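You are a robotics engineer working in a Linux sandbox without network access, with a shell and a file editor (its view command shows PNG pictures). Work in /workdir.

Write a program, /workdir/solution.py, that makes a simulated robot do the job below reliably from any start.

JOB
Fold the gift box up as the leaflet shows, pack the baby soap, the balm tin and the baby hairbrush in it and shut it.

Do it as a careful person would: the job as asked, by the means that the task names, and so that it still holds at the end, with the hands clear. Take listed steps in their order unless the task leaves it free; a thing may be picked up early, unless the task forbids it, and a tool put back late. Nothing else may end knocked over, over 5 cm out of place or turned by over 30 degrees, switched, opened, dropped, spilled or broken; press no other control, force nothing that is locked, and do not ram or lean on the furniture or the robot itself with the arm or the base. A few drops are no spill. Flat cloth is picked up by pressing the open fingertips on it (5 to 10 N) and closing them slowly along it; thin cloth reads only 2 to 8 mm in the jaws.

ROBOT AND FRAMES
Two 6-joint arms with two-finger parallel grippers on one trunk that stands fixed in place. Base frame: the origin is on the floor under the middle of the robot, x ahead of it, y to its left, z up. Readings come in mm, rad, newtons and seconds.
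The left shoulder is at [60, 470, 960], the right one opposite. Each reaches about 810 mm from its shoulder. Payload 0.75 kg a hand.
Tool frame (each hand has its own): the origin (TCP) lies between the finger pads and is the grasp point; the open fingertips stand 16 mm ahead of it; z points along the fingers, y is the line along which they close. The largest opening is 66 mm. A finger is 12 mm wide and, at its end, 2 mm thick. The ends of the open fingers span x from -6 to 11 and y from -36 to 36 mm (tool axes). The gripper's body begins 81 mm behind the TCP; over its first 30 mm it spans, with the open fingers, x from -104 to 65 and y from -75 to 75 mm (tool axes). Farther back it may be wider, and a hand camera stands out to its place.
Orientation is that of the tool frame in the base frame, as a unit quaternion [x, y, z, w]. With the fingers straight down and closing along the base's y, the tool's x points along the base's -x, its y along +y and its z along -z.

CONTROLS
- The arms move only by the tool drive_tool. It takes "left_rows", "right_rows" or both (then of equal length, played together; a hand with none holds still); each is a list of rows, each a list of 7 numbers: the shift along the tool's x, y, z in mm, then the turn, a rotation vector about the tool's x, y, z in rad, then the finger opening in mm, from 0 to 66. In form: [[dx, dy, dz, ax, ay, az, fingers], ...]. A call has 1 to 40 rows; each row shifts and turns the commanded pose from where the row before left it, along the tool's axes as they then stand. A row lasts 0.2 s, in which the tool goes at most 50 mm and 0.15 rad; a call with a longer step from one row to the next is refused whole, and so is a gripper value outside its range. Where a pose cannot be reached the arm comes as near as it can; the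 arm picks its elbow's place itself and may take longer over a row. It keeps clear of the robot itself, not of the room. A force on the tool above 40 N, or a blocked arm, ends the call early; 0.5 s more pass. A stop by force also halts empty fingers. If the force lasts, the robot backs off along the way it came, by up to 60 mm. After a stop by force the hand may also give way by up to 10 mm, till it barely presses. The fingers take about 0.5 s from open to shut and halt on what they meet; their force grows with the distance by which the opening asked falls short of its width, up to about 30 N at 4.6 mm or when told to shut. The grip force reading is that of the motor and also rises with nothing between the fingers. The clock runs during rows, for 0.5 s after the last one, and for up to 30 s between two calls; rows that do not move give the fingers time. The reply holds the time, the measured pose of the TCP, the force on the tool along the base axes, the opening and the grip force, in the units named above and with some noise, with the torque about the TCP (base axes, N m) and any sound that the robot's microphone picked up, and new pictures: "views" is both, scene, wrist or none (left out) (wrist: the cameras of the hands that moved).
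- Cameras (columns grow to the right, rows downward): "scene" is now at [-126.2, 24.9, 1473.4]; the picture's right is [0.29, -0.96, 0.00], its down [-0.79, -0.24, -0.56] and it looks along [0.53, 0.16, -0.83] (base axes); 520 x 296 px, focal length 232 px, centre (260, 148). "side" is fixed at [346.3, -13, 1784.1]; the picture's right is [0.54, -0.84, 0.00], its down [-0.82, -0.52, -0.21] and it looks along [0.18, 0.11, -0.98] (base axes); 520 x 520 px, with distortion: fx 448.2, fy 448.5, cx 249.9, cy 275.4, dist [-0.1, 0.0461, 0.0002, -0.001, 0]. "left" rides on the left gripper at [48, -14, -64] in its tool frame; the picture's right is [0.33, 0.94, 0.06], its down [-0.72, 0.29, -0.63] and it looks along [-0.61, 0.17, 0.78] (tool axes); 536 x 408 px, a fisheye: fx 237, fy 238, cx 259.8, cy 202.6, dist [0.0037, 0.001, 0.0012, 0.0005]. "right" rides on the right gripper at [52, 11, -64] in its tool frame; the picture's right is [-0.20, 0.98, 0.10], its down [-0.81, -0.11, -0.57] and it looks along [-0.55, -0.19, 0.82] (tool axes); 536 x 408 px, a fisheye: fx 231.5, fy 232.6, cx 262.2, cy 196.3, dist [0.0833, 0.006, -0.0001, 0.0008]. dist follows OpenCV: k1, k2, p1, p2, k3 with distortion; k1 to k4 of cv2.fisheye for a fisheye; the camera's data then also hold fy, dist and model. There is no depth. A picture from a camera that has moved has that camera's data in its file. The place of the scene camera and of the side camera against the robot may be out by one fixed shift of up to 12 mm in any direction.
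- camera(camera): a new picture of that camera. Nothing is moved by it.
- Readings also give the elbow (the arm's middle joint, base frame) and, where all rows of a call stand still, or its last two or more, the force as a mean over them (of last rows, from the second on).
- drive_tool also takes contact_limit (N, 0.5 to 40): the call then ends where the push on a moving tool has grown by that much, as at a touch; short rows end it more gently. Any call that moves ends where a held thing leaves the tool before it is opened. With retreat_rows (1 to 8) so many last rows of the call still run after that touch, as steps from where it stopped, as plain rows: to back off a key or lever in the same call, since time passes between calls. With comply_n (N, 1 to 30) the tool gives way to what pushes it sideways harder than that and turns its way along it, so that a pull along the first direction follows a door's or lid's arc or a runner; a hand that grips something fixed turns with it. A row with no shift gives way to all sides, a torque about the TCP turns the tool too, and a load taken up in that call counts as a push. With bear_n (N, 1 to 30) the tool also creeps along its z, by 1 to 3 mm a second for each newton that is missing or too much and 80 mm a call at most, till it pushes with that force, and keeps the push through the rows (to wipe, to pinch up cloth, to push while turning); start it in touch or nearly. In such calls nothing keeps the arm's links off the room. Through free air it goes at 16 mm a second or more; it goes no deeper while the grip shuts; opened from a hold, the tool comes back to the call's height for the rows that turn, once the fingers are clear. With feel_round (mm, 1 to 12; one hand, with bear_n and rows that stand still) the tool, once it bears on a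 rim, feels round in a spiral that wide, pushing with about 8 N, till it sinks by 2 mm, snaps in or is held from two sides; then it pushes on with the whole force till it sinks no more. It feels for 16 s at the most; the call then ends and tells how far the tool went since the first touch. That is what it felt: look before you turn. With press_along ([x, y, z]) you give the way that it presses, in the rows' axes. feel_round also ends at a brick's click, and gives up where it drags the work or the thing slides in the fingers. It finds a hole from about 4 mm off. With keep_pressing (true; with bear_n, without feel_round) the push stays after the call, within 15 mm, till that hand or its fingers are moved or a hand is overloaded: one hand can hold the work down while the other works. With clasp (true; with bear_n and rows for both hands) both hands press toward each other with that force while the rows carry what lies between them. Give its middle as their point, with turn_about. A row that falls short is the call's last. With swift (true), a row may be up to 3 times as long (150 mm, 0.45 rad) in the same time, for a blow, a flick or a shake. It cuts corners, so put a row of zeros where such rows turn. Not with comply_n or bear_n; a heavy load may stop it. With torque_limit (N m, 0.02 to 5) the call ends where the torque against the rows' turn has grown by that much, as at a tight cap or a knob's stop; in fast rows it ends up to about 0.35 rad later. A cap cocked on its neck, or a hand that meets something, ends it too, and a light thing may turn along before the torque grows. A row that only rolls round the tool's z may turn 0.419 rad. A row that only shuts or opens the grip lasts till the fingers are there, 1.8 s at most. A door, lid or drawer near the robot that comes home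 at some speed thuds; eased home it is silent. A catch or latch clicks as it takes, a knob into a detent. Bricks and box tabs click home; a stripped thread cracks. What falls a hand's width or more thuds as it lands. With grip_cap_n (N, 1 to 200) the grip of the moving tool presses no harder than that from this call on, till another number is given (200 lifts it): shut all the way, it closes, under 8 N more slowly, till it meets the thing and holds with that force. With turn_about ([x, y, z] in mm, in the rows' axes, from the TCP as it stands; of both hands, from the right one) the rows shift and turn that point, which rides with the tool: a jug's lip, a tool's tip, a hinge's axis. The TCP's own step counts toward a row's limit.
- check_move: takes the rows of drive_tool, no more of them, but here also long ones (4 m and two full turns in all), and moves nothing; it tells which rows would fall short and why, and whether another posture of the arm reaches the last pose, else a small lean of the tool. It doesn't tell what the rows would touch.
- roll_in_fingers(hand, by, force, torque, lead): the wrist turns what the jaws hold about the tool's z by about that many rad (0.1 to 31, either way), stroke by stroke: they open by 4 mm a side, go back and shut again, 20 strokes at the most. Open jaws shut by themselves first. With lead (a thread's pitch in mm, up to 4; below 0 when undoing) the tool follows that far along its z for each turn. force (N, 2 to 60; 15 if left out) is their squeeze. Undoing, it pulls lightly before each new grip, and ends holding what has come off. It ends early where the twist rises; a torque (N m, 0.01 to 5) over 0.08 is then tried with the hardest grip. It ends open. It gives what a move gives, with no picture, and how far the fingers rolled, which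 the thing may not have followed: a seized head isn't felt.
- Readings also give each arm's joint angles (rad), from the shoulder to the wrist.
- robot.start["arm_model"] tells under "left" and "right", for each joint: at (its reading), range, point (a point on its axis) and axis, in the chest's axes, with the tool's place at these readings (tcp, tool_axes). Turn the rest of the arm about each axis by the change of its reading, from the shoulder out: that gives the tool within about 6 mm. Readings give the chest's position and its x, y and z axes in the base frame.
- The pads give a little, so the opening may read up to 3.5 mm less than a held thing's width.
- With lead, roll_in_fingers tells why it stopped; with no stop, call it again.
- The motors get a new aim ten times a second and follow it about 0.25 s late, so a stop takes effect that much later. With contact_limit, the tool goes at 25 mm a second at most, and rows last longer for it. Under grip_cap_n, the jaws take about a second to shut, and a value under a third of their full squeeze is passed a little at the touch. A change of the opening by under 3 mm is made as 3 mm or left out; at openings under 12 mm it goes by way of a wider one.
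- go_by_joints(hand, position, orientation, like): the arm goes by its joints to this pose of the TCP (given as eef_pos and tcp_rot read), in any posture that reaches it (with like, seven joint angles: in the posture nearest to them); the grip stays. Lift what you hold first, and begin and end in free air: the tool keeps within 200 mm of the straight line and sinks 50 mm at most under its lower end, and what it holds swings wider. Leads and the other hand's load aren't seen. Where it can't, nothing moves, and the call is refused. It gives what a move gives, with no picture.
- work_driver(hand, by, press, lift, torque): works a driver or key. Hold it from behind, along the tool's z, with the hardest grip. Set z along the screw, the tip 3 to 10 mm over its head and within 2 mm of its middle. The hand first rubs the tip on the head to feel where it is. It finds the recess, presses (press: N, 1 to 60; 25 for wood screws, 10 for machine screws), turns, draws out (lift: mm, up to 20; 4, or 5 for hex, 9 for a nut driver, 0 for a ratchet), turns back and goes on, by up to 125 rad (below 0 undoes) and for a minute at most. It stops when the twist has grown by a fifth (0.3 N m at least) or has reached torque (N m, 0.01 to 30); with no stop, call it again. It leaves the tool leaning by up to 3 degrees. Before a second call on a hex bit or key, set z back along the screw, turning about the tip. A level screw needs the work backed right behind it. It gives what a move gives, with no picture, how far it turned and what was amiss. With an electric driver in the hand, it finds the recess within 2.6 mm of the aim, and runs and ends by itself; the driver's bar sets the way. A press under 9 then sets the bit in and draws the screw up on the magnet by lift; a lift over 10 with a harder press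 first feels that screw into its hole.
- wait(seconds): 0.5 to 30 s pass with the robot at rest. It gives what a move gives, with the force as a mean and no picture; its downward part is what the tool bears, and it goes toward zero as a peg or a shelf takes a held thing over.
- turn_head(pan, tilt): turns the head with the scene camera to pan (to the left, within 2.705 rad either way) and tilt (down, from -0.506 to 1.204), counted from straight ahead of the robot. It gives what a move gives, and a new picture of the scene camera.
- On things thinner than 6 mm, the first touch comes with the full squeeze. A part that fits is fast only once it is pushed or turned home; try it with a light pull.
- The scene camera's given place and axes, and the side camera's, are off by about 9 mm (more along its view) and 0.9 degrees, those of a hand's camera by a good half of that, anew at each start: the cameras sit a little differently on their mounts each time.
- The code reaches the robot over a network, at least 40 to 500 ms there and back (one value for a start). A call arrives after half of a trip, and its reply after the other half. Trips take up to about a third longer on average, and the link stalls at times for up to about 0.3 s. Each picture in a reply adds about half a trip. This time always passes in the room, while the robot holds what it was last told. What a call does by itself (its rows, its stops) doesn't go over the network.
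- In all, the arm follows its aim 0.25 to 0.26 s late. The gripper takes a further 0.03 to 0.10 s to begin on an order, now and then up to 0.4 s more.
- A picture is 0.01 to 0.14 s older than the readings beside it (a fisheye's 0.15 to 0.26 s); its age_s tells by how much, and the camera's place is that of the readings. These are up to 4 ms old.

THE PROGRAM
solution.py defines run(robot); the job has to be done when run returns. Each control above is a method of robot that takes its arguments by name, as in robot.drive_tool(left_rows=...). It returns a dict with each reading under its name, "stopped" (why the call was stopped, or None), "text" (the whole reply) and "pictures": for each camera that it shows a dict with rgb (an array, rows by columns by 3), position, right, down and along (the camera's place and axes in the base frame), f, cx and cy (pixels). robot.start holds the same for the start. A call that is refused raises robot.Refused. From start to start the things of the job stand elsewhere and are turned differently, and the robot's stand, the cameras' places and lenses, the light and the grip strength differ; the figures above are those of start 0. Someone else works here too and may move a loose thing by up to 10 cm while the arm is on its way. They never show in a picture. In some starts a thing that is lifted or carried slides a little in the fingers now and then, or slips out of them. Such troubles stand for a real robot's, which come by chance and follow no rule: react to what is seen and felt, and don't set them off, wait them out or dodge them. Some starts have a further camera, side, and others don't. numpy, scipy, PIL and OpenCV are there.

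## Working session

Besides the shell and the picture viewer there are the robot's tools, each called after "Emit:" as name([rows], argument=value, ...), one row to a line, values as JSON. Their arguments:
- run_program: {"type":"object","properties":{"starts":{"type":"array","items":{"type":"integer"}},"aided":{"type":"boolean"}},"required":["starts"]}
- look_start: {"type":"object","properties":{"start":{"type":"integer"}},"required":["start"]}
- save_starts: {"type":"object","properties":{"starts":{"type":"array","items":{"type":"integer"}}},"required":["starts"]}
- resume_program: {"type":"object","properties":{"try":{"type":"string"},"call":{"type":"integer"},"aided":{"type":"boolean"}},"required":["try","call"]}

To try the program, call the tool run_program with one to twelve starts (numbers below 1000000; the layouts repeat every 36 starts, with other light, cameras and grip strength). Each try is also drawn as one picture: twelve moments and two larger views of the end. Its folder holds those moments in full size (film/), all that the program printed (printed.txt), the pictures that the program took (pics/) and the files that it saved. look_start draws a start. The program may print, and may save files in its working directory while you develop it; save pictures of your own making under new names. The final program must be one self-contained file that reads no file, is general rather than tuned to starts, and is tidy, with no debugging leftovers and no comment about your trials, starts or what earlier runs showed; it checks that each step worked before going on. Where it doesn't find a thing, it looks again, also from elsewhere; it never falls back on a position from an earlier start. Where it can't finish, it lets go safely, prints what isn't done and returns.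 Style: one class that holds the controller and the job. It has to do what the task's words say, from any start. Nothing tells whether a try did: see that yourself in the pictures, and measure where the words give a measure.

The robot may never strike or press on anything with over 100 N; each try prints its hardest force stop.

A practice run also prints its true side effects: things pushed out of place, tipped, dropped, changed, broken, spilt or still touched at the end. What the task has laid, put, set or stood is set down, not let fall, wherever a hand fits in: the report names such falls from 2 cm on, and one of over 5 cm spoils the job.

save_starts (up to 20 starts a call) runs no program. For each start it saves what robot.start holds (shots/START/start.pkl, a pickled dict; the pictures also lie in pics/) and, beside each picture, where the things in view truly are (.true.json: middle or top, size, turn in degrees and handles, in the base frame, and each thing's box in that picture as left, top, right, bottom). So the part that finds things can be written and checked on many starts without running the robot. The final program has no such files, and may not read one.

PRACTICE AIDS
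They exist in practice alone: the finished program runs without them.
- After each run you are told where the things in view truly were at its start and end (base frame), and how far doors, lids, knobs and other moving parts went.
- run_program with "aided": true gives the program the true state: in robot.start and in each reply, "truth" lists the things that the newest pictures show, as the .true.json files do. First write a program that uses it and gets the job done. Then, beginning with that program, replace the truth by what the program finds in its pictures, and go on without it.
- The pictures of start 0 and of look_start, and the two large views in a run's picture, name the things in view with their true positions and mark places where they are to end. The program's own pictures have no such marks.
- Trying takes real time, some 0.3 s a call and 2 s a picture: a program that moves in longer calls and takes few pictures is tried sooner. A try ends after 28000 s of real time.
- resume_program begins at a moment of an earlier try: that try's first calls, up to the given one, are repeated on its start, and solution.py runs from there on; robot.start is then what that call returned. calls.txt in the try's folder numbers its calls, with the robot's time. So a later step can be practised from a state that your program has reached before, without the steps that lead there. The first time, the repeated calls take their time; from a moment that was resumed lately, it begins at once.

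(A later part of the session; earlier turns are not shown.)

```bash
cd /workdir && ls && wc -l src/*.py && cat mk2.sh x.py
```

```text
cal.py
dev.py
dev2.py
dry.py
e1.py
e10.py
e11.py
e12.py
e2.py
e3.py
e4.py
e5.py
e6.py
e7.py
e8.py
e9.py
ed.py
fl.sh
kin.py
lib0.py
mk.sh
mk2.sh
out.txt
pics
pr.sh
runs
sh1.sh
shots
show.py
solution.py
src
start0
tmp
vis.py
x.py
x0.py
x2.py
xr.py
   270 src/a_geom.py
    76 src/aid.py
   255 src/b_pix.py
   291 src/c_ctrl.py
   288 src/d_see.py
   374 src/e_fold.py
   112 src/f_slide.py
   211 src/g_pack.py
   128 src/h_job.py
  2005 total
cat src/[a-h]_*.py src/aid.py $1 > solution.py
def run(robot):
    j=Aided(robot)
    try:
        j.work()
    except Exception:
        import traceback;print(traceback.format_exc()[-600:])
    j.save()
```

```bash
cd /workdir && wc -c src/*.py && cat src/a_geom.py
```

```text
 13232 src/a_geom.py
  5694 src/aid.py
 14036 src/b_pix.py
 16291 src/c_ctrl.py
 18019 src/d_see.py
 20586 src/e_fold.py
  6404 src/f_slide.py
 12423 src/g_pack.py
  6321 src/h_job.py
113006 total
"""Folds a roll-end gift box, packs three things in it and shuts it, with two soft arms.

Lengths are in mm, forces in N and hinge angles in degrees. The box frame has its origin in
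the middle of the box's floor, y toward the lid and z up.
"""
import re
from collections import Counter, namedtuple
from itertools import product

import cv2
import numpy as np
from scipy.linalg import block_diag
from scipy.ndimage import map_coordinates
from scipy.optimize import least_squares
from scipy.spatial import ConvexHull, cKDTree
from scipy.spatial.distance import cdist
from scipy.spatial.transform import Rotation

X, Y, Z = np.eye(3)
ZERO = np.zeros(3)

# The arms.
ARMS = ("left", "right")
OTHER = {"left": "right", "right": "left"}
MIRROR = {"left": -1.0, "right": 1.0}
SHOULDER = {"left": np.array([60.0, 470, 960]), "right": np.array([60.0, -470, 960])}
UPPER_ARM, FOREARM, HAND, CRANK = np.hypot(300, 59.55), 300.0, 199.74, np.arctan2(59.55, 300)
JOINT_LOW = np.array([-1.6, -1.2, 0.55, -2.3, 0.25, -2.9])    # off the stops and the singular postures
JOINT_HIGH = np.array([1.9, 1.17, 2.9, 2.3, 2.1, 2.9])
STIFFNESS = np.array([70, 265, 270, 80, 90, 40]) * 1e3        # N mm per rad
LAG = np.r_[np.zeros(6), 0, -21, -14, -45, -94, 0, 0.5, 15, 7, 2.2, 3.8, 1.6, np.zeros(6)] * 1e-3   # see lag_terms
LAG_SPREAD = np.r_[[8e3] * 3, [20] * 3, 0, 5, 5, 40, 30, 0, 1.5, 4, 3, 2, 2, 2, 1.5, [3] * 5] * 1e-3
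WORK_PLACE = np.array([400.0, 0, 800])
PARKED = np.array([0.25, -0.55, 2.0, 0.0, 1.6, 0.0])
TIP = np.array([3.5, 0.0, 16.0])                              # between the fingers' ends, tool frame
PLATE_EDGE, PLATE_TOP = 195.0, 835.0                          # the plate that carries the arms

# Where the fingertips are to be, how the hand is turned and opened, and how it pushes there.
Way = namedtuple("Way", "tip rot grip push", defaults=(0.0, ZERO))
Panel = namedtuple("Panel", "parent hinge axis outline")
Thing = namedtuple("Thing", "centre heading size")
# A step of the job: its name, its planning and its doing, what both are told, and the hinges that it may move.
Step = namedtuple("Step", "title plan act details moved")


def mirrored(outline):
    return [(-x, y) for x, y in outline[::-1]]


def whole(half):
    return half + mirrored(half)


# The blank.
CARD, WALL = 3.0, 49.0
SIDE = [(86.5, -88.2), (135.5, -88.2), (135.5, 88.2), (86.5, 88.2)]
FRONT_EAR = [(90.5, -147.3), (123.5, -147.3), (133.6, -127.4), (133.6, -88.2), (90.5, -88.2)]
BACK_EAR = [(90.5, 88.2), (133.6, 88.2), (133.6, 126.1), (123.5, 146.1), (90.5, 146.1)]
WING = [(82, 147.5), (96.6, 153.7), (108.8, 167.3), (122.8, 192.9), (122.8, 292.6), (82, 309)]
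PANELS = {
    "floor": Panel(None, None, None, whole([(86.5, -91.6), (86.5, 91.5)])),
    "left side": Panel("floor", -86.5 * X, Y, mirrored(SIDE)),
    "right side": Panel("floor", 86.5 * X, -Y, SIDE),
    "left front ear": Panel("left side", -88.2 * Y, -X, mirrored(FRONT_EAR)),
    "right front ear": Panel("right side", -88.2 * Y, -X, FRONT_EAR),
    "left back ear": Panel("left side", 88.2 * Y, X, mirrored(BACK_EAR)),
    "right back ear": Panel("right side", 88.2 * Y, X, BACK_EAR),
    "front wall": Panel("floor", -91.6 * Y, -X, whole([(87.5, -140.7), (87.5, -91.6)])),
    "wall top": Panel("front wall", -140.7 * Y, -X, whole([(84, -147.5), (84, -140.7)])),
    "inner wall": Panel("wall top", -147.5 * Y, -X, whole(
        [(29.8, -193.6), (31.8, -196.5), (63.3, -196.5), (65.3, -193.6), (80.8, -193.6), (83.6, -147.5)])),
    "back wall": Panel("floor", 91.5 * Y, X, whole([(87.5, 91.5), (87.5, 140.5)])),
    "lid": Panel("back wall", 140.5 * Y, X, whole([(82, 140.5), (82, 315.9)])),
    "left wing": Panel("lid", -82 * X, Y, mirrored(WING)),
    "right wing": Panel("lid", 82 * X, -Y, WING),
    "flap": Panel("lid", 313.8 * Y, X, whole([(77.8, 313.8), (65.1, 356)])),
}


def unit(v):
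    return v / (np.linalg.norm(v, axis=-1, keepdims=True) + 1e-12)


def spin(axis, angle):
    """Rotation matrices about a unit axis, for one angle in rad or an array of them."""
    k = np.array([[0, -axis[2], axis[1]], [axis[2], 0, -axis[0]], [-axis[1], axis[0], 0]])
    angle = np.asarray(angle)[..., None, None]
    return np.eye(3) + np.sin(angle) * k + (1 - np.cos(angle)) * (k @ k)


def turn(axis, degrees):
    return spin(axis, np.radians(degrees))


def rotvec(matrix):
    return Rotation.from_matrix(matrix).as_rotvec()


def bearing(v):
    return np.degrees(np.arctan2(v[1], v[0]))


def pointing(heading, lean=0.0, sway=0.0, roll=0.0):
    """Fingers down, with their ends leant toward a heading and swayed to its left, rolled about themselves."""
    return turn(Z, heading) @ turn(Y, -lean) @ turn(X, sway) @ turn(Z, roll) @ np.diag([-1.0, 1, -1])


def forward(arm, q):
    """TCP, tool axes, joint places and joint axes for joint angles q of shape (..., 6)."""
    m, q = MIRROR[arm], np.moveaxis(q, -1, 0)
    waist = spin(Z, m * q[0])
    elbow = SHOULDER[arm] + (waist @ spin(Y, q[1] + CRANK))[..., 2] * UPPER_ARM
    fore = waist @ spin(Y, q[1] + q[2]) @ spin(Z, m * q[3])
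    wrist = elbow + fore[..., 2] * FOREARM
    rot = fore @ spin(Y, q[4]) @ spin(Z, m * q[5])
    shoulder = np.broadcast_to(SHOULDER[arm], wrist.shape)
    places = np.stack([shoulder, shoulder, elbow, wrist, wrist, wrist], -2)
    axes = np.stack([m * waist[..., 2], waist[..., 1], waist[..., 1],
                     m * fore[..., 2], fore[..., 1], m * rot[..., 2]], -2)
    return wrist + rot[..., 2] * HAND, rot, places, axes


def inverse(arm, tcp, rot):
    """Joint angles, elbow up and wrist bent down; a pose out of reach gives a straight elbow."""
    m, d = MIRROR[arm], tcp - rot[..., 2] * HAND - SHOULDER[arm]
    span = np.linalg.norm(d, axis=-1)
    waist, slope = np.arctan2(d[..., 1], d[..., 0]), np.arccos(d[..., 2] / span)
    upper = slope - np.arccos(np.clip((UPPER_ARM ** 2 + span ** 2 - FOREARM ** 2) / (2 * UPPER_ARM * span), -1, 1))
    fore = slope + np.arccos(np.clip((FOREARM ** 2 + span ** 2 - UPPER_ARM ** 2) / (2 * FOREARM * span), -1, 1))
    w = np.swapaxes(spin(Z, waist) @ spin(Y, fore), -1, -2) @ rot
    return np.stack([m * waist, upper - CRANK, fore - upper + CRANK, m * np.arctan2(w[..., 1, 2], w[..., 0, 2]),
                     np.arccos(np.clip(w[..., 2, 2], -1, 1)), m * np.arctan2(w[..., 2, 1], -w[..., 2, 0])], -1)


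def lag_terms(arm, q, sense):
    """How the joints' lag depends on an error in the commanded pose, on sag, on friction and on a local rest."""
    tcp, _, places, axes = forward(arm, q)
    jacobian = np.hstack([np.cross(axes, WORK_PLACE - places), axes]).T
    masses = np.array([0.3 * places[1] + 0.7 * places[2], (places[2] + places[3]) / 2, (places[3] + tcp) / 2])
    moments = -np.cross(axes[:, None], masses - places[:, None])[..., 2] / 1000
    weight = (moments * [[0, 0, 0], [1, 1, 1], [0, 1, 1], [0, 0, 1], [0, 0, 1], [0, 0, 0]]).sum(1)
    return np.hstack([np.linalg.inv(jacobian), np.diag(weight), np.diag(sense), np.eye(6)])


def hand_balls():
    """Balls that cover a hand: x, y, z, radius, and the share of the opening by which y grows."""
    balls = [(3.5 - 0.07 * d, s * (0.8 + 0.2 * d), 16 - d, 3.5 + 0.27 * d, s / 2)
             for d in (8, 20, 36, 56, 80) for s in (-1, 1)]
    balls += [(-7, s * 20, -92, 27, s / 2) for s in (-1, 1)]
    balls += [(-7, y, -100, 30, 0) for y in (-36, 0, 36)]
    balls += [(-82, 0, -104, 31, 0), (-50, 0, -112, 22, 0), (52, 0, -74, 27, 0),
              (0, 0, -135, 38, 0), (0, 0, -190, 38, 0)]
    return np.array(balls)


HAND_BALLS = hand_balls()
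FINGER_BALLS = 8                                              # the first balls, which may touch the work
FOREARM_BALLS = np.linspace(0.15, 1, 6)[:, None]
RADII = np.r_[HAND_BALLS[:, 3], np.full(len(FOREARM_BALLS), 38.0)]


def arm_balls(arm, q, grip=66.0):
    """The middles of the balls that cover a hand and its forearm."""
    tcp, rot, places, _ = forward(arm, q)
    local = HAND_BALLS[:, :3] + np.asarray(grip)[..., None, None] * HAND_BALLS[:, 4:] * Y
    elbow, wrist = places[..., 2:3, :], places[..., 3:4, :]
    hand = tcp[..., None, :] + local @ np.swapaxes(rot, -1, -2)
    return np.concatenate([hand, wrist + FOREARM_BALLS * (elbow - wrist)], -2)


def panel_frames(pose, angles):
    """For each panel the rotation and shift that take its flat outline to where it now is."""
    frames = {"floor": (spin(Z, pose[3]), np.array(pose[:3], float))}
    for name, panel in list(PANELS.items())[1:]:
        rot, shift = frames[panel.parent]
        fold = turn(panel.axis, angles.get(name, 0.0))
        frames[name] = (rot @ fold, shift + rot @ (panel.hinge - fold @ panel.hinge))
    return frames


def card_distance(points, frames):
    """Distance from points to the nearest of these panels, each taken as a rectangle."""
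    nearest = np.full(points.shape[:-1], np.inf)
    for name, (rot, shift) in frames.items():
        outline = np.pad(PANELS[name].outline, ((0, 0), (0, 1)))
        local = (points - shift) @ rot
        nearest = np.minimum(nearest, np.linalg.norm(local - np.clip(local, outline.min(0), outline.max(0)), axis=-1))
    return nearest


def plate_distance(points):
    over = np.stack([points[..., 0] - PLATE_EDGE, points[..., 2] - PLATE_TOP], -1)
    return np.linalg.norm(np.maximum(over, 0), axis=-1) + np.minimum(over.max(-1), 0)


class Setback(Exception):
    """A step did not go as planned."""


def shifted(way, by):
    return way._replace(tip=way.tip + by)


def overhang(rot):
    """How far the lowest corner of a fingertip lies below the middle of its inner edge."""
    return 4.85 * abs(rot[2, 0]) + 1.56 * abs(rot[2, 1])


def finger_section(rot, up, height):
    """The corners of the shut fingers' section at this height over their tip, from the tip."""
    corners = np.array(list(product((-4.85, 4.85), (-1.56, 1.56), (0,)))) @ rot.T
    edges = np.array(list(product((-0.349, 0.209), (-0.416, 0.416), (-1,)))) @ rot.T
    return corners + edges * np.maximum((height - corners @ up) / np.maximum(edges @ up, 0.1), 0)[:, None]


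def outline_of(thing):
    """Points all over the top and the bottom of a loose thing."""
    grid = np.array(list(product(np.linspace(-0.5, 0.5, 7), (-0.5, 0, 0.5), (-0.5, 0.5))))
    grid[:, :2] /= np.maximum(1, np.hypot(*grid.T[:2]) / (0.5 if thing.size[0] == thing.size[1] else 1))[:, None]
    return thing.centre + (grid * thing.size) @ turn(Z, thing.heading).T


def distance_to(thing, points):
    """Distance from points to a loose thing, seen from above."""
    radius = thing.size[0] / 2 * (thing.size[0] == thing.size[1])
    beyond = abs((points - thing.centre) @ turn(Z, thing.heading)) - thing.size / 2 + radius
    return np.linalg.norm(np.maximum(beyond[..., :2], 0), axis=-1) - radius


def crowding(room):
    """The cost of having only so much room."""
    return np.where(room > 3, (np.maximum(30 - room, 0) / 8) ** 2, np.inf)


HOLD_POSTURES = np.array(list(product((0, 15, 27, 36, 44, 52), (-30, -15, 0, 15, 30), range(-135, 136, 45)))).T
HOLD_TURNS = pointing(0, *HOLD_POSTURES)
HOLD_COSTS = (HOLD_POSTURES[0] / 35) ** 2 + (HOLD_POSTURES[1] / 30) ** 2 + (HOLD_POSTURES[2] / 150) ** 2
ANY_POSTURES = np.array([(heading, lean, 0, roll) for lean in (0, 15, 27, 36, 44) for roll in range(0, 360, 45)
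                         for heading in range(0, 360, 30 if lean else 360)]).T
ANY_TURNS, ANY_COSTS = pointing(*ANY_POSTURES), (ANY_POSTURES[1] / 25) ** 2
BALANCE = 65.0                                                # y of the flat box's centre of mass

# Panels that are folded while their neighbour lies flat: middle of the crease, way out, width, places along the edge,
# and how far they have to be bent to stay as they should when they spring back.
Fold = namedtuple("Fold", "middle out width places overbend")
FLAT_FOLDS = {
    "left side": Fold(-86.5 * X, -X, 49, [-50, -25, 0, 25, 50], 167),
    "right side": Fold(86.5 * X, X, 49, [-50, -25, 0, 25, 50], 167),
    "inner wall": Fold(-147.5 * Y, -Y, 46.1, [-12, 0, 12], 147),
    "left wing": Fold(-82 * X + 243 * Y, -X, 40.8, [-30, 0, 30], 172),
    "right wing": Fold(82 * X + 243 * Y, X, 40.8, [-30, 0, 30], 172),
    "flap": Fold(313.8 * Y, Y, 42.2, [-30, 0, 30], 100),
}
EARS = {f"{hand} side": (f"{hand} front ear", f"{hand} back ear") for hand in ("right", "left")}
FREE_FLOOR = np.array([[0, 8], [68, 68]])                     # middle and half size
FRONT = ("front wall", "left front ear", "right front ear")
BITE_TILT, BITE_PRESS = 35.0, 25.0
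# The leading fingertip's way down the inner wall, from the front crease: y, z, lean, opening, push along y and z.
TUCK_PATH = [(4, 66, 30, 44, 6, -3), (12, 64, 30, 44, 7, -6), (19, 58, 30, 44, 4, -7), (26, 49, 28, 44, 2, -6),
             (33, 38, 20, 39, 0, -4), (36, 25, 10, 39, 0, -3), (33, 14, 2, 35, 0, -3), (30, 4, -3, 32, 0, -3),
             (29, 3, -3, 30, 0, -1)]
Jaws = namedtuple("Jaws", "crease out rot")


def astride(jaws, heel, tilt, opening):
    """The way that has one finger on the card, so far out from a crease, and the other raised by a tilt."""
    raised = turn(np.cross(jaws.out, Z), tilt)
    rot = raised @ jaws.rot
    return Way(jaws.crease + heel * jaws.out + (CARD / 2 + overhang(rot)) * Z + opening / 2 * raised @ jaws.out,
               rot, opening)
```

```bash
cd /workdir && cat src/e_fold.py
```

```text
    # ---- Folding

    def hold_down(self, arm, hold, force):
        """Press shut fingers on something; tell by how much it lies higher than believed."""
        above, down = hold
        self.reach(arm, above)
        self.move({arm: [Way(down.tip + 7 * Z, down.rot)]})
        self.settle(arm, within=2.5)
        self.move({arm: [down._replace(push=-min(force, 9) * Z)]}, pace=4)
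        higher = np.clip(self.miss(arm)[2], -3, 4) * Z
        self.move({arm: [shifted(down, higher)._replace(push=-force * Z)]})
        return higher

    def here(self, arm):
        tip, rot = self.fingertips(arm)
        return Way(self.in_box(tip), spin(Z, -self.pose[3]) @ rot, self.grip[arm])

    def withdraw(self, *arms, by=70.0):
        """Ease off where the hands are, then lift them."""
        self.move({arm: [shifted(self.here(arm), lift * Z) for lift in (0, 10, by)] for arm in arms})

    def plan_bite(self, name, _):
        middle, out, width, places, _ = FLAT_FOLDS[name]
        options = []
        for place, sway, roll in product(places, (-36, -27, -15, 0, 15, 27, 36), (-90, 90)):
            jaws = Jaws(middle + place * np.cross(Z, out), out, pointing(bearing(-out), 0, sway, roll))
            ways = [astride(jaws, *at) for at in ((width - 62, -2, 66), (-35, BITE_TILT, 50), (-44, 25, 20))]
            options.append(((sway / 15) ** 2 + (place / 70) ** 2, [shifted(ways[0], 70 * Z), *ways], jaws))
        return self.choose(options, self.standing(but=[name]))

    def heel(self, arm, jaws):
        """How far out from the crease the inner finger stands."""
        here = self.here(arm)
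        across = here.rot[:, 1] * np.sign(here.rot[:, 1] @ jaws.out)
        return (here.tip - self.opening(arm) / 2 * across - jaws.crease) @ jaws.out

    def opening(self, arm):
        return self.reading[arm + "_grip_width"]

    def press_on(self, arm, force):
        """The push to ask for, so that a hand that presses down goes on with this force."""
        return (self.push[arm][2] - 0.6 * (force - self.reading[arm + "_force"][2])) * Z

    def pry(self, arm, jaws, width, harder):
        """Lift a flat panel's edge by friction. The jaws stop short of the panel's width, so that it cannot buckle."""
        for tilt, cap in ((-2.6, 9), (0.5, 11), (6, 13), (15, 14), (24, 14), (BITE_TILT, 13)):
            way = astride(jaws, self.heel(arm, jaws), tilt, self.opening(arm) - 3 * (tilt < 0))
            way = way._replace(grip=width - 1, push=self.press_on(arm, BITE_PRESS) - 3 * jaws.out)
            self.move({arm: [way] * (4 if tilt < 0 else 1)}, pace=0.7 if tilt > 1 else 1.5, grip_cap_n=cap + harder)
            if self.opening(arm) < width + 0.5:
                return

    def roll_over(self, arm, jaws, edge, angle, goal):
        """Take the edge of a panel that stands at an angle farther round, but not beyond a goal."""
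        low = angle <= 30
        steps = [(1, 9), (10, 11), (22, 12), (BITE_TILT, 12)] if low else [(1, 9), (15, 16), (BITE_TILT, 20), (BITE_TILT, 20)]
        if angle > 50:
            steps.append((min(BITE_TILT, 185 - goal), 20))
        for n, (tilt, cap) in enumerate(steps):
            heel, opening = self.heel(arm, jaws), self.opening(arm)
            if low and opening < edge + 0.5:
                return
            at_goal = -heel * np.sin(np.radians(goal)) / np.sin(np.radians(goal - BITE_TILT))
            least = max(opening - 13, 19, at_goal - 3, (edge + 1) * low)
            way = astride(jaws, heel, tilt, max(least, opening - np.interp(angle, (20, 45), (0 if n else 3, 13))))
            way = way._replace(grip=least, push=self.press_on(arm, BITE_PRESS + 1))
            self.move({arm: [way] * (1 if n else 4)}, pace=np.interp(angle, (5, 25), (1.2, 3)), grip_cap_n=cap)

    def bite(self, plan, name, tries):
        """With one finger pressing beside the crease, push a panel's edge with the other and roll it over."""
        (_, arm, (_, _, jaws)), fold = plan, FLAT_FOLDS[name]
        angle = self.angles[name] + (name == "inner wall") * self.angles["wall top"]
        edge, height = fold.width * np.cos(np.radians(angle)) + angle / 30, fold.width * np.sin(np.radians(angle))
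        level = astride(jaws, max(edge - 62, -fold.width - 2), -2.6 if angle < 6 else 1, 66)
        self.park(OTHER[arm])
        self.reach(arm, shifted(level, 70 * Z))
        self.move({arm: [shifted(level, (6 + height) * Z)]})
        self.settle(arm)
        if height > 3:
            self.move({arm: [shifted(level, 5 * Z)]}, pace=15)
        self.move({arm: [level, level._replace(push=-BITE_PRESS * Z)]}, pace=3)
        if angle < 6:
            self.pry(arm, jaws, fold.width, 1.5 * (tries % 4))
        else:
            self.roll_over(arm, jaws, edge, angle, fold.overbend)
        across = spin(Z, -self.pose[3]) @ self.fingertips(arm, self.aim[arm])[1][:, 1]
        heel, tilt = self.heel(arm, jaws), np.degrees(np.arctan(across[2] / (across @ jaws.out)))
        ways = [astride(jaws, heel, tilt, wider)._replace(push=-10 * Z) for wider in np.r_[self.opening(arm):66:5, 66]]
        self.move({arm: [ways[0]._replace(grip=self.grip[arm]), *ways]})
        self.withdraw(arm)

    def plan_side(self, side, overbend):
        crease, out, options = PANELS[side].hinge, unit(PANELS[side].hinge), []
        sweep = np.r_[self.angles[side] - 14, np.linspace(self.angles[side], 140, 7), np.linspace(140, overbend, 3)[1:]]
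        for y, (rot, cost) in product((-35, 0, 35), zip(ANY_TURNS, ANY_COSTS)):
            if rot[:, 2] @ out < 0.4:
                ways = []
                for angle, a in zip(sweep, np.radians(sweep)):
                    radial, ahead = np.cos(a) * out + np.sin(a) * Z, np.cos(a) * Z - np.sin(a) * out
                    ends = np.vstack([finger_section(rot, Z, 9), finger_section(rot, Z, -5)])
                    corner = ends[(ends @ ahead).argmax()]
                    tip = crease + y * Y + (39 - (angle > 115) * corner @ radial) * radial - (corner @ ahead + CARD / 2) * ahead
                    ways.append(Way(tip, rot, 0.0, np.interp(angle, (138, 155), (6, 17)) * ahead * bool(ways)))
                ways = [shifted(ways[0], 13 * out + 50 * Z), shifted(ways[0], 13 * out), *ways[1:]]
                options.append((cost + abs(y) / 50, ways[:2] + ways[4::3], ways))
        return self.pairs(options, [side], lambda arm: self.holds(arm, product(-out[0] * np.array([5, 40]), (-55, 0, 55))))[0]

    def fold_side(self, plan, *_):
        """Sweep a half-raised side wall far over, while the other hand holds the floor down."""
        _, arm, (_, _, ways), hold = plan
        self.park(arm)
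        self.hold_down(OTHER[arm], hold, 18)
        self.reach(arm, ways[0])
        self.settle(arm, within=2.5)
        self.move({arm: ways[1:2]}, pace=15)
        self.move({arm: ways[2:-3]}, pace=7)
        self.track(arm, ways[-3:] + ways[-1:])
        self.move({arm: [way._replace(push=ZERO) for way in ways[-3:-8:-1]]}, pace=8)
        self.withdraw(arm, by=55)
        self.withdraw(OTHER[arm])

    def plan_ear(self, name, overbend):
        side = PANELS[name].parent
        (up, inward), out = self.side_axes(side), unit(PANELS[name].hinge)
        crease, options = PANELS[side].hinge + PANELS[name].hinge + 29 * up, []
        sweep = np.radians(np.linspace(self.angles[name] - 18, overbend, 10))
        for rot, cost in zip(ANY_TURNS, ANY_COSTS):
            ends = np.vstack([finger_section(rot, up, 18), finger_section(rot, up, -5)])
            ways = []
            for a in sweep:
                radial, ahead = np.cos(a) * out + np.sin(a) * inward, np.cos(a) * inward - np.sin(a) * out
                tip = crease + (38 - ends.mean(0) @ radial) * radial - ((ends @ ahead).max() + CARD / 2) * ahead
                ways.append(Way(tip, rot, 0.0, 1.4 * ahead * bool(ways)))
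            ways = [Way(ways[0].tip + 50 * Z, rot), *ways]
            options.append((cost, ways[:2] + ways[4::3], ways))
        return self.pairs(options, [name], lambda arm: self.holds(arm, [(0, -out[1] * y) for y in (30, 55)], side), side)[0]

    def fold_ear(self, plan, *_):
        """Sweep an ear far round, while the other hand holds the floor down and props the side wall."""
        _, arm, (_, _, ways), hold = plan
        self.park(arm)
        self.hold_down(OTHER[arm], hold, 10)
        self.reach(arm, ways[0])
        self.settle(arm, within=2.5)
        self.move({arm: ways[1:2]}, pace=15)
        self.move({arm: ways[2:-1]}, pace=7)
        self.track(arm, ways[-1:] * 2, pace=7)
        self.move({arm: [way._replace(push=ZERO) for way in ways[-2:-7:-1]]}, pace=12)
        self.withdraw(arm, by=55)
        self.withdraw(OTHER[arm])

    def plan_press(self, spots, moving):
        """A hand that comes down with shut fingers across an edge that runs along x, at one of these spots."""
        options = [(cost + 4 * rank, [Way(spot + (overhang(rot) + height) * Z, rot) for height in (45, 0)], None)
                   for rank, spot in enumerate(spots) for rot, cost in zip(ANY_TURNS, ANY_COSTS)
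                   if abs(rot[1, 0]) > 0.85 and abs(rot[2, 0]) < 0.1]
        return self.choose(options, self.standing(but=moving))

    def plan_true(self, side):
        frames, spots = panel_frames(np.zeros(4), self.angles), []
        for ear in EARS[side][::-1]:
            rot, shift = frames[ear]
            edge = shift + rot @ (133.6 * unit(PANELS[side].hinge) + 120 * unit(PANELS[ear].hinge))
            spots.append(np.r_[edge[:2], 45.5])
        return self.plan_press(spots, [side])

    def true_side(self, plan, _):
        """Set a side wall upright by pressing one of its ears down to the floor."""
        _, arm, (_, (above, down), _) = plan
        self.park(OTHER[arm])
        self.reach(arm, above)
        self.move({arm: [shifted(down, 13 * Z)]})
        self.settle(arm)
        self.move({arm: [down._replace(push=-2 * Z)]}, pace=3)
        self.withdraw(arm)

    def plan_front(self, path):
        """A hand that takes its leading fingertip along a path round the front crease, and one that holds the box."""
        options = []
        for x, sway, roll in product((-35, 0, 35), (-32, -16, 0, 16, 32), (-90, 90)):
            ways = []
            for y, z, lean, grip, *push in path:
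                rot = turn(X, lean) @ pointing(90, 0, sway, roll)
                tip = PANELS["front wall"].hinge + [x, y, z + overhang(rot)] - grip / 2 * turn(X, lean) @ Y
                ways.append(Way(tip, rot, grip, np.r_[0, push]))
            ways = [shifted(ways[0], 60 * Z), *ways]
            options.append(((sway / 22) ** 2 + (x / 50) ** 2, ways[-1::-2], ways))
        spots = list(product((-45, -25, 0, 25, 45), (10, 35, 55)))
        return self.pairs(options, FRONT, lambda arm: [h for h in self.holds(arm, spots) if h[1][0].rot[2, 2] < -0.78])[0]

    def begin_front(self, plan, force):
        _, arm, (_, _, ways), hold = plan
        self.park(arm)
        self.hold_down(OTHER[arm], hold, force)
        self.reach(arm, ways[0])
        self.move({arm: ways[1:2]}, grip_cap_n=200)
        self.settle(arm, within=2)
        return arm, ways[2:]

    def front_edge(self):
        rot, shift = panel_frames(np.zeros(4), self.angles)["inner wall"]
        return (shift + rot @ [0, -195, 0] - PANELS["front wall"].hinge)[1:]

    def plan_rise(self):
        y, z = self.front_edge()
        below = min(z - 1.5, 12)
        path = [(y - 14, z - below, 28, 0, 0, 0), (y - 1, z - below, 28, 0, 4, 0)]
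        for a in np.radians(np.arange(bearing([-y, z]) + 14, 108, 12)):
            path.append((-94 * np.cos(a) - 1, 94 * np.sin(a) - below, 28, 0, np.interp(a, (0.4, 1), (4.5, 2)), 0))
        return self.plan_front(path)

    def raise_front(self, plan):
        """Take the inner wall's edge on a fingertip round the front crease."""
        arm, ways = self.begin_front(plan, 16)
        for way in ways:
            self.track(arm, [way])
        self.move({arm: [shifted(way, 15 * Z)._replace(push=ZERO) for way in ways[-2:-5:-1]]})
        self.withdraw(arm, by=40)
        self.withdraw(OTHER[arm])

    def plan_roll(self, tries):
        """The wall's top crease folds only under a push close to it: the closer, the more the inner wall is bent."""
        low = np.interp(self.angles["wall top"] + self.angles["inner wall"], (15, 35, 70), (1, 5, 6)) + tries
        arc, height = np.radians(np.linspace(self.angles["front wall"] + 8, 86, 4)), 66 - low
        path = [(min(self.front_edge()[0], -40) - 16, height * np.sin(arc[0]), 30, 44, 0, 0)]
        path += [(-height * np.cos(a), height * np.sin(a), 30, 44, 2, 0) for a in arc]
        path += [(y - n * low / 3, z - low, lean, grip, ahead + low / 2, down)
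                 for n, (y, z, lean, grip, ahead, down) in enumerate(TUCK_PATH[:3])]
        return self.plan_front(path + TUCK_PATH[3:])

    def roll_front(self, plan, _):
        """One finger takes the inner wall over the ears and down, while the other backs the front wall."""
        arm, ways = self.begin_front(plan, 17)
        for way in ways:
            self.track(arm, [way])
            self.check_free(arm)
        for grip in (19, 13, 7, 0):
            way = shifted(ways[-1], (max(grip + 4, 9) - ways[-1].grip) / 2 * Y)
            self.move({arm: [way._replace(grip=grip, push=ZERO)] * 3})
        base = self.here(arm)
        self.move({arm: [base._replace(push=-9 * Y)] * 2})
        for grip in (13, 17, 21, 25):
            way = shifted(base, -(grip - 8.4) / 2 * Y)._replace(grip=grip, push=-9 * Y)
            self.move({arm: [way] * 3})
        for force in range(8, -7, -1):
            self.move({arm: [way._replace(push=-force * Y)] * 8})
        self.move({arm: [self.here(arm)._replace(grip=66.0)] * 4}, grip_cap_n=200)
        self.withdraw(arm)
        self.withdraw(OTHER[arm])

    def plan_crest(self, x):
        return self.plan_press([np.array([x, -86, WALL + CARD])], FRONT)

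    def press_crest(self, plan, _):
        """Press the rolled wall's crest, so that its tabs go into their slots."""
        _, arm, (_, (above, down), _) = plan
        self.park(OTHER[arm])
        self.hold_down(arm, (above, down), 5)
        for force in (5, 12, 19, 26, 31):
            self.move({arm: [down._replace(push=-force * Z)]})
        self.withdraw(arm)

    # ---- The lid

    def plan_lift(self):
        options, hinge = [], PANELS["back wall"].hinge
        for x, (goal, lean), sway, roll in product((-78, 78), ((86, 30), (76, 20), (64, 8)), (5, 11, 17), (0, 180)):
            ways = [Way(hinge + turn(X, back) @ [x, 116, 24],
                        turn(X, lean * back / goal) @ pointing(90, 0, sway * np.sign(-x), roll))
                    for back in np.linspace(self.angles["back wall"], goal, 9)]
            grasp = ways[0]._replace(grip=36.0)
            options.append(((86 - goal) / 4 + (sway / 12 - 0.3) ** 2, [shifted(grasp, 60 * Z), grasp, *ways[2::3]], ways))
        return self.pairs(options, ["back wall"], lambda arm: self.holds(arm, list(product((-40, 0, 40), (-45, -25)))))[0]

    def lift_lid(self, plan):
        """Pinch a wing lightly, so that it can pivot, and lift the lid, which folds the back wall up."""
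        _, arm, (_, (above, grasp, *_), ways), hold = plan
        self.park(arm)
        self.hold_down(OTHER[arm], hold, 16)
        self.reach(arm, above)
        self.settle(arm, within=2.5)
        self.move({arm: [grasp]}, pace=15)
        self.move({arm: ways[:1] * 6}, grip_cap_n=9)
        self.move({arm: [way._replace(push=np.cross(X, unit(way.tip - 91.5 * Y)) * 1.5) for way in ways[1:]]}, pace=8)
        self.move({arm: ways[-2:-6:-1]}, pace=12)
        inward = -np.sign(grasp.tip[0]) * X
        self.move({arm: [shifted(ways[-5], by * inward)._replace(grip=30.0) for by in (8, 19, 19, 0)]}, grip_cap_n=200)
        self.move({arm: [shifted(self.here(arm), [0, -30, 50])]})
        self.withdraw(arm)
        self.withdraw(OTHER[arm])

    def plan_wing(self, name):
        axes, shift = panel_frames(np.zeros(4), self.angles)["lid"]
        out, options = unit(PANELS[name].hinge), []
        for y, lean, sway, roll in product((207, 240), range(0, 46, 9), (13, 19), (0, 180)):
            rot = turn(X, lean) @ pointing(90, 0, -sway * out[0], roll)
            grasp = Way(shift + axes @ (77 * out + [0, y, 22]), rot, 36.0)
            options.append((20 * (1 + rot[:, 2] @ axes[:, 2]), [shifted(grasp, -55 * rot[:, 2]), grasp], None))
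        return self.choose(options, self.standing(but=[name]))

    def bend_wing(self, plan, _):
        """Pinch a wing with slanted fingers, so that it comes to rest leaning in and will pass the side wall."""
        _, arm, (_, (above, grasp), _) = plan
        self.park(OTHER[arm])
        self.reach(arm, above)
        self.settle(arm, within=2.5)
        self.move({arm: [grasp]}, pace=15)
        self.shut_on(arm, grasp, 12)
        self.move({arm: [grasp] * 3 + [above]}, pace=15, grip_cap_n=200)

    def behind_lid(self, rot, x, back, lid):
        """The way that has shut fingers against the lid's far edge or its outer face."""
        axes, shift = panel_frames(np.zeros(4), {"back wall": back, "lid": lid})["lid"]
        edge, inward = shift + axes @ [x, 315.9, 0], axes[:, 2]
        tip = edge - np.interp(back + lid, (110, 142, 160), (25, 117, 114)) * axes[:, 1]
        if back + lid < 90:
            below = min(25, edge[2] - overhang(rot) - 2)
            tip = edge - below * Z - finger_section(rot, Z, below)[:, 1].min() * Y
        depth = ((tip - edge + finger_section(rot, Z, -9)) @ inward).max() + CARD / 2
        return Way(tip - max(depth, 0) * inward, rot, 0.0, 1.2 * inward)

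    def tucks(self, arm):
        """Options for taking the flap's edge on a finger in over the front wall's crest."""
        rot, shift = panel_frames(np.zeros(4), {**self.angles, "back wall": 90, "lid": 70})["flap"]
        edge, options = shift + rot @ (356 * Y), []
        for sway, (roll, lean) in product((-30, -15, 0, 15, 30), ((180, 22), (90, 27), (-90, 27))):
            rot = turn(X, lean) @ pointing(90, 0, sway, roll)
            face = finger_section(rot, Z, 14)[:, 1].max()
            start, end = edge - [0, face + 9, 14], np.array([0, -77 - face, WALL + 5 + overhang(rot)])
            ways = [Way(start + [0, -45, 25], rot), Way(end, rot, 0.0, 4 * Y), Way(start, rot), Way(start + 9 * Y, rot, 0.0, 2 * Y)]
            options.append(((sway / 22) ** 2 + (abs(roll) == 90), ways, None))
        return options

    def plan_shut(self):
        back, lid = self.angles["back wall"], self.angles["lid"]
        path = [(a, lid) for a in np.linspace(back, 90, 5)] + [(90, a) for a in (*np.linspace(lid, 36, 4)[1:], 44, 52, 61, 70, 84, 91)]
        options = []
        for sway, roll in product((-30, -15, 0, 15, 30), (90, -90)):
            ways = []
            for at in path:
                tilt = turn(X, -np.interp(sum(at), (60, 120), (38, 28)))
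                way = self.behind_lid(tilt @ pointing(-90, 0, sway, roll), 0, *at)
                ways.append(shifted(way, 33 * tilt @ Y)._replace(grip=66.0))
            start = shifted(ways[0], 45 * Y)._replace(push=ZERO)
            ways = [shifted(start, 90 * Z), start, *ways]
            options.append(((sway / 22) ** 2, ways[-1::-2], ways))
        return self.pairs(options, ["back wall"], self.tucks)[0]

    def shut_lid(self, plan):
        """One hand swings the lid over; the other holds the box, and then guides the flap in."""
        _, arm, (_, _, ways), (ready, tucked, *approach) = plan
        other = OTHER[arm]
        self.park(arm)
        crest = Way(np.array([0, -88, WALL + CARD / 2 + overhang(ready.rot)]), ready.rot)
        self.hold_down(other, (shifted(crest, 60 * Z), crest), 14)
        self.move({other: [crest._replace(push=3 * Y - 14 * Z)]})
        self.reach(arm, ways[0])
        self.move({arm: ways[1:2]})
        self.move({arm: ways[2:-6]}, pace=10)
        self.withdraw(other, by=25)
        self.move({other: [ready]})
        for way in ways[-6:-2]:
            self.move({arm: [way]}, pace=10)
            self.check_free(arm)
        self.track(arm, ways[-3:-2] * 2)
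        self.move({other: approach[:1]})
        self.settle(other, within=2)
        self.move({other: [approach[1], tucked]}, pace=4)
        self.move({arm: [ways[-2]._replace(push=-10 * Z)]}, pace=3)
        self.move({other: [Way(tucked.tip + [0, -20, 8], tucked.rot), ready]})
        self.move({arm: [ways[-1]._replace(push=-16 * Z)]}, pace=3)
        self.move({arm: [shifted(self.here(arm), [0, 10, 10])]})
        self.withdraw(arm)
```

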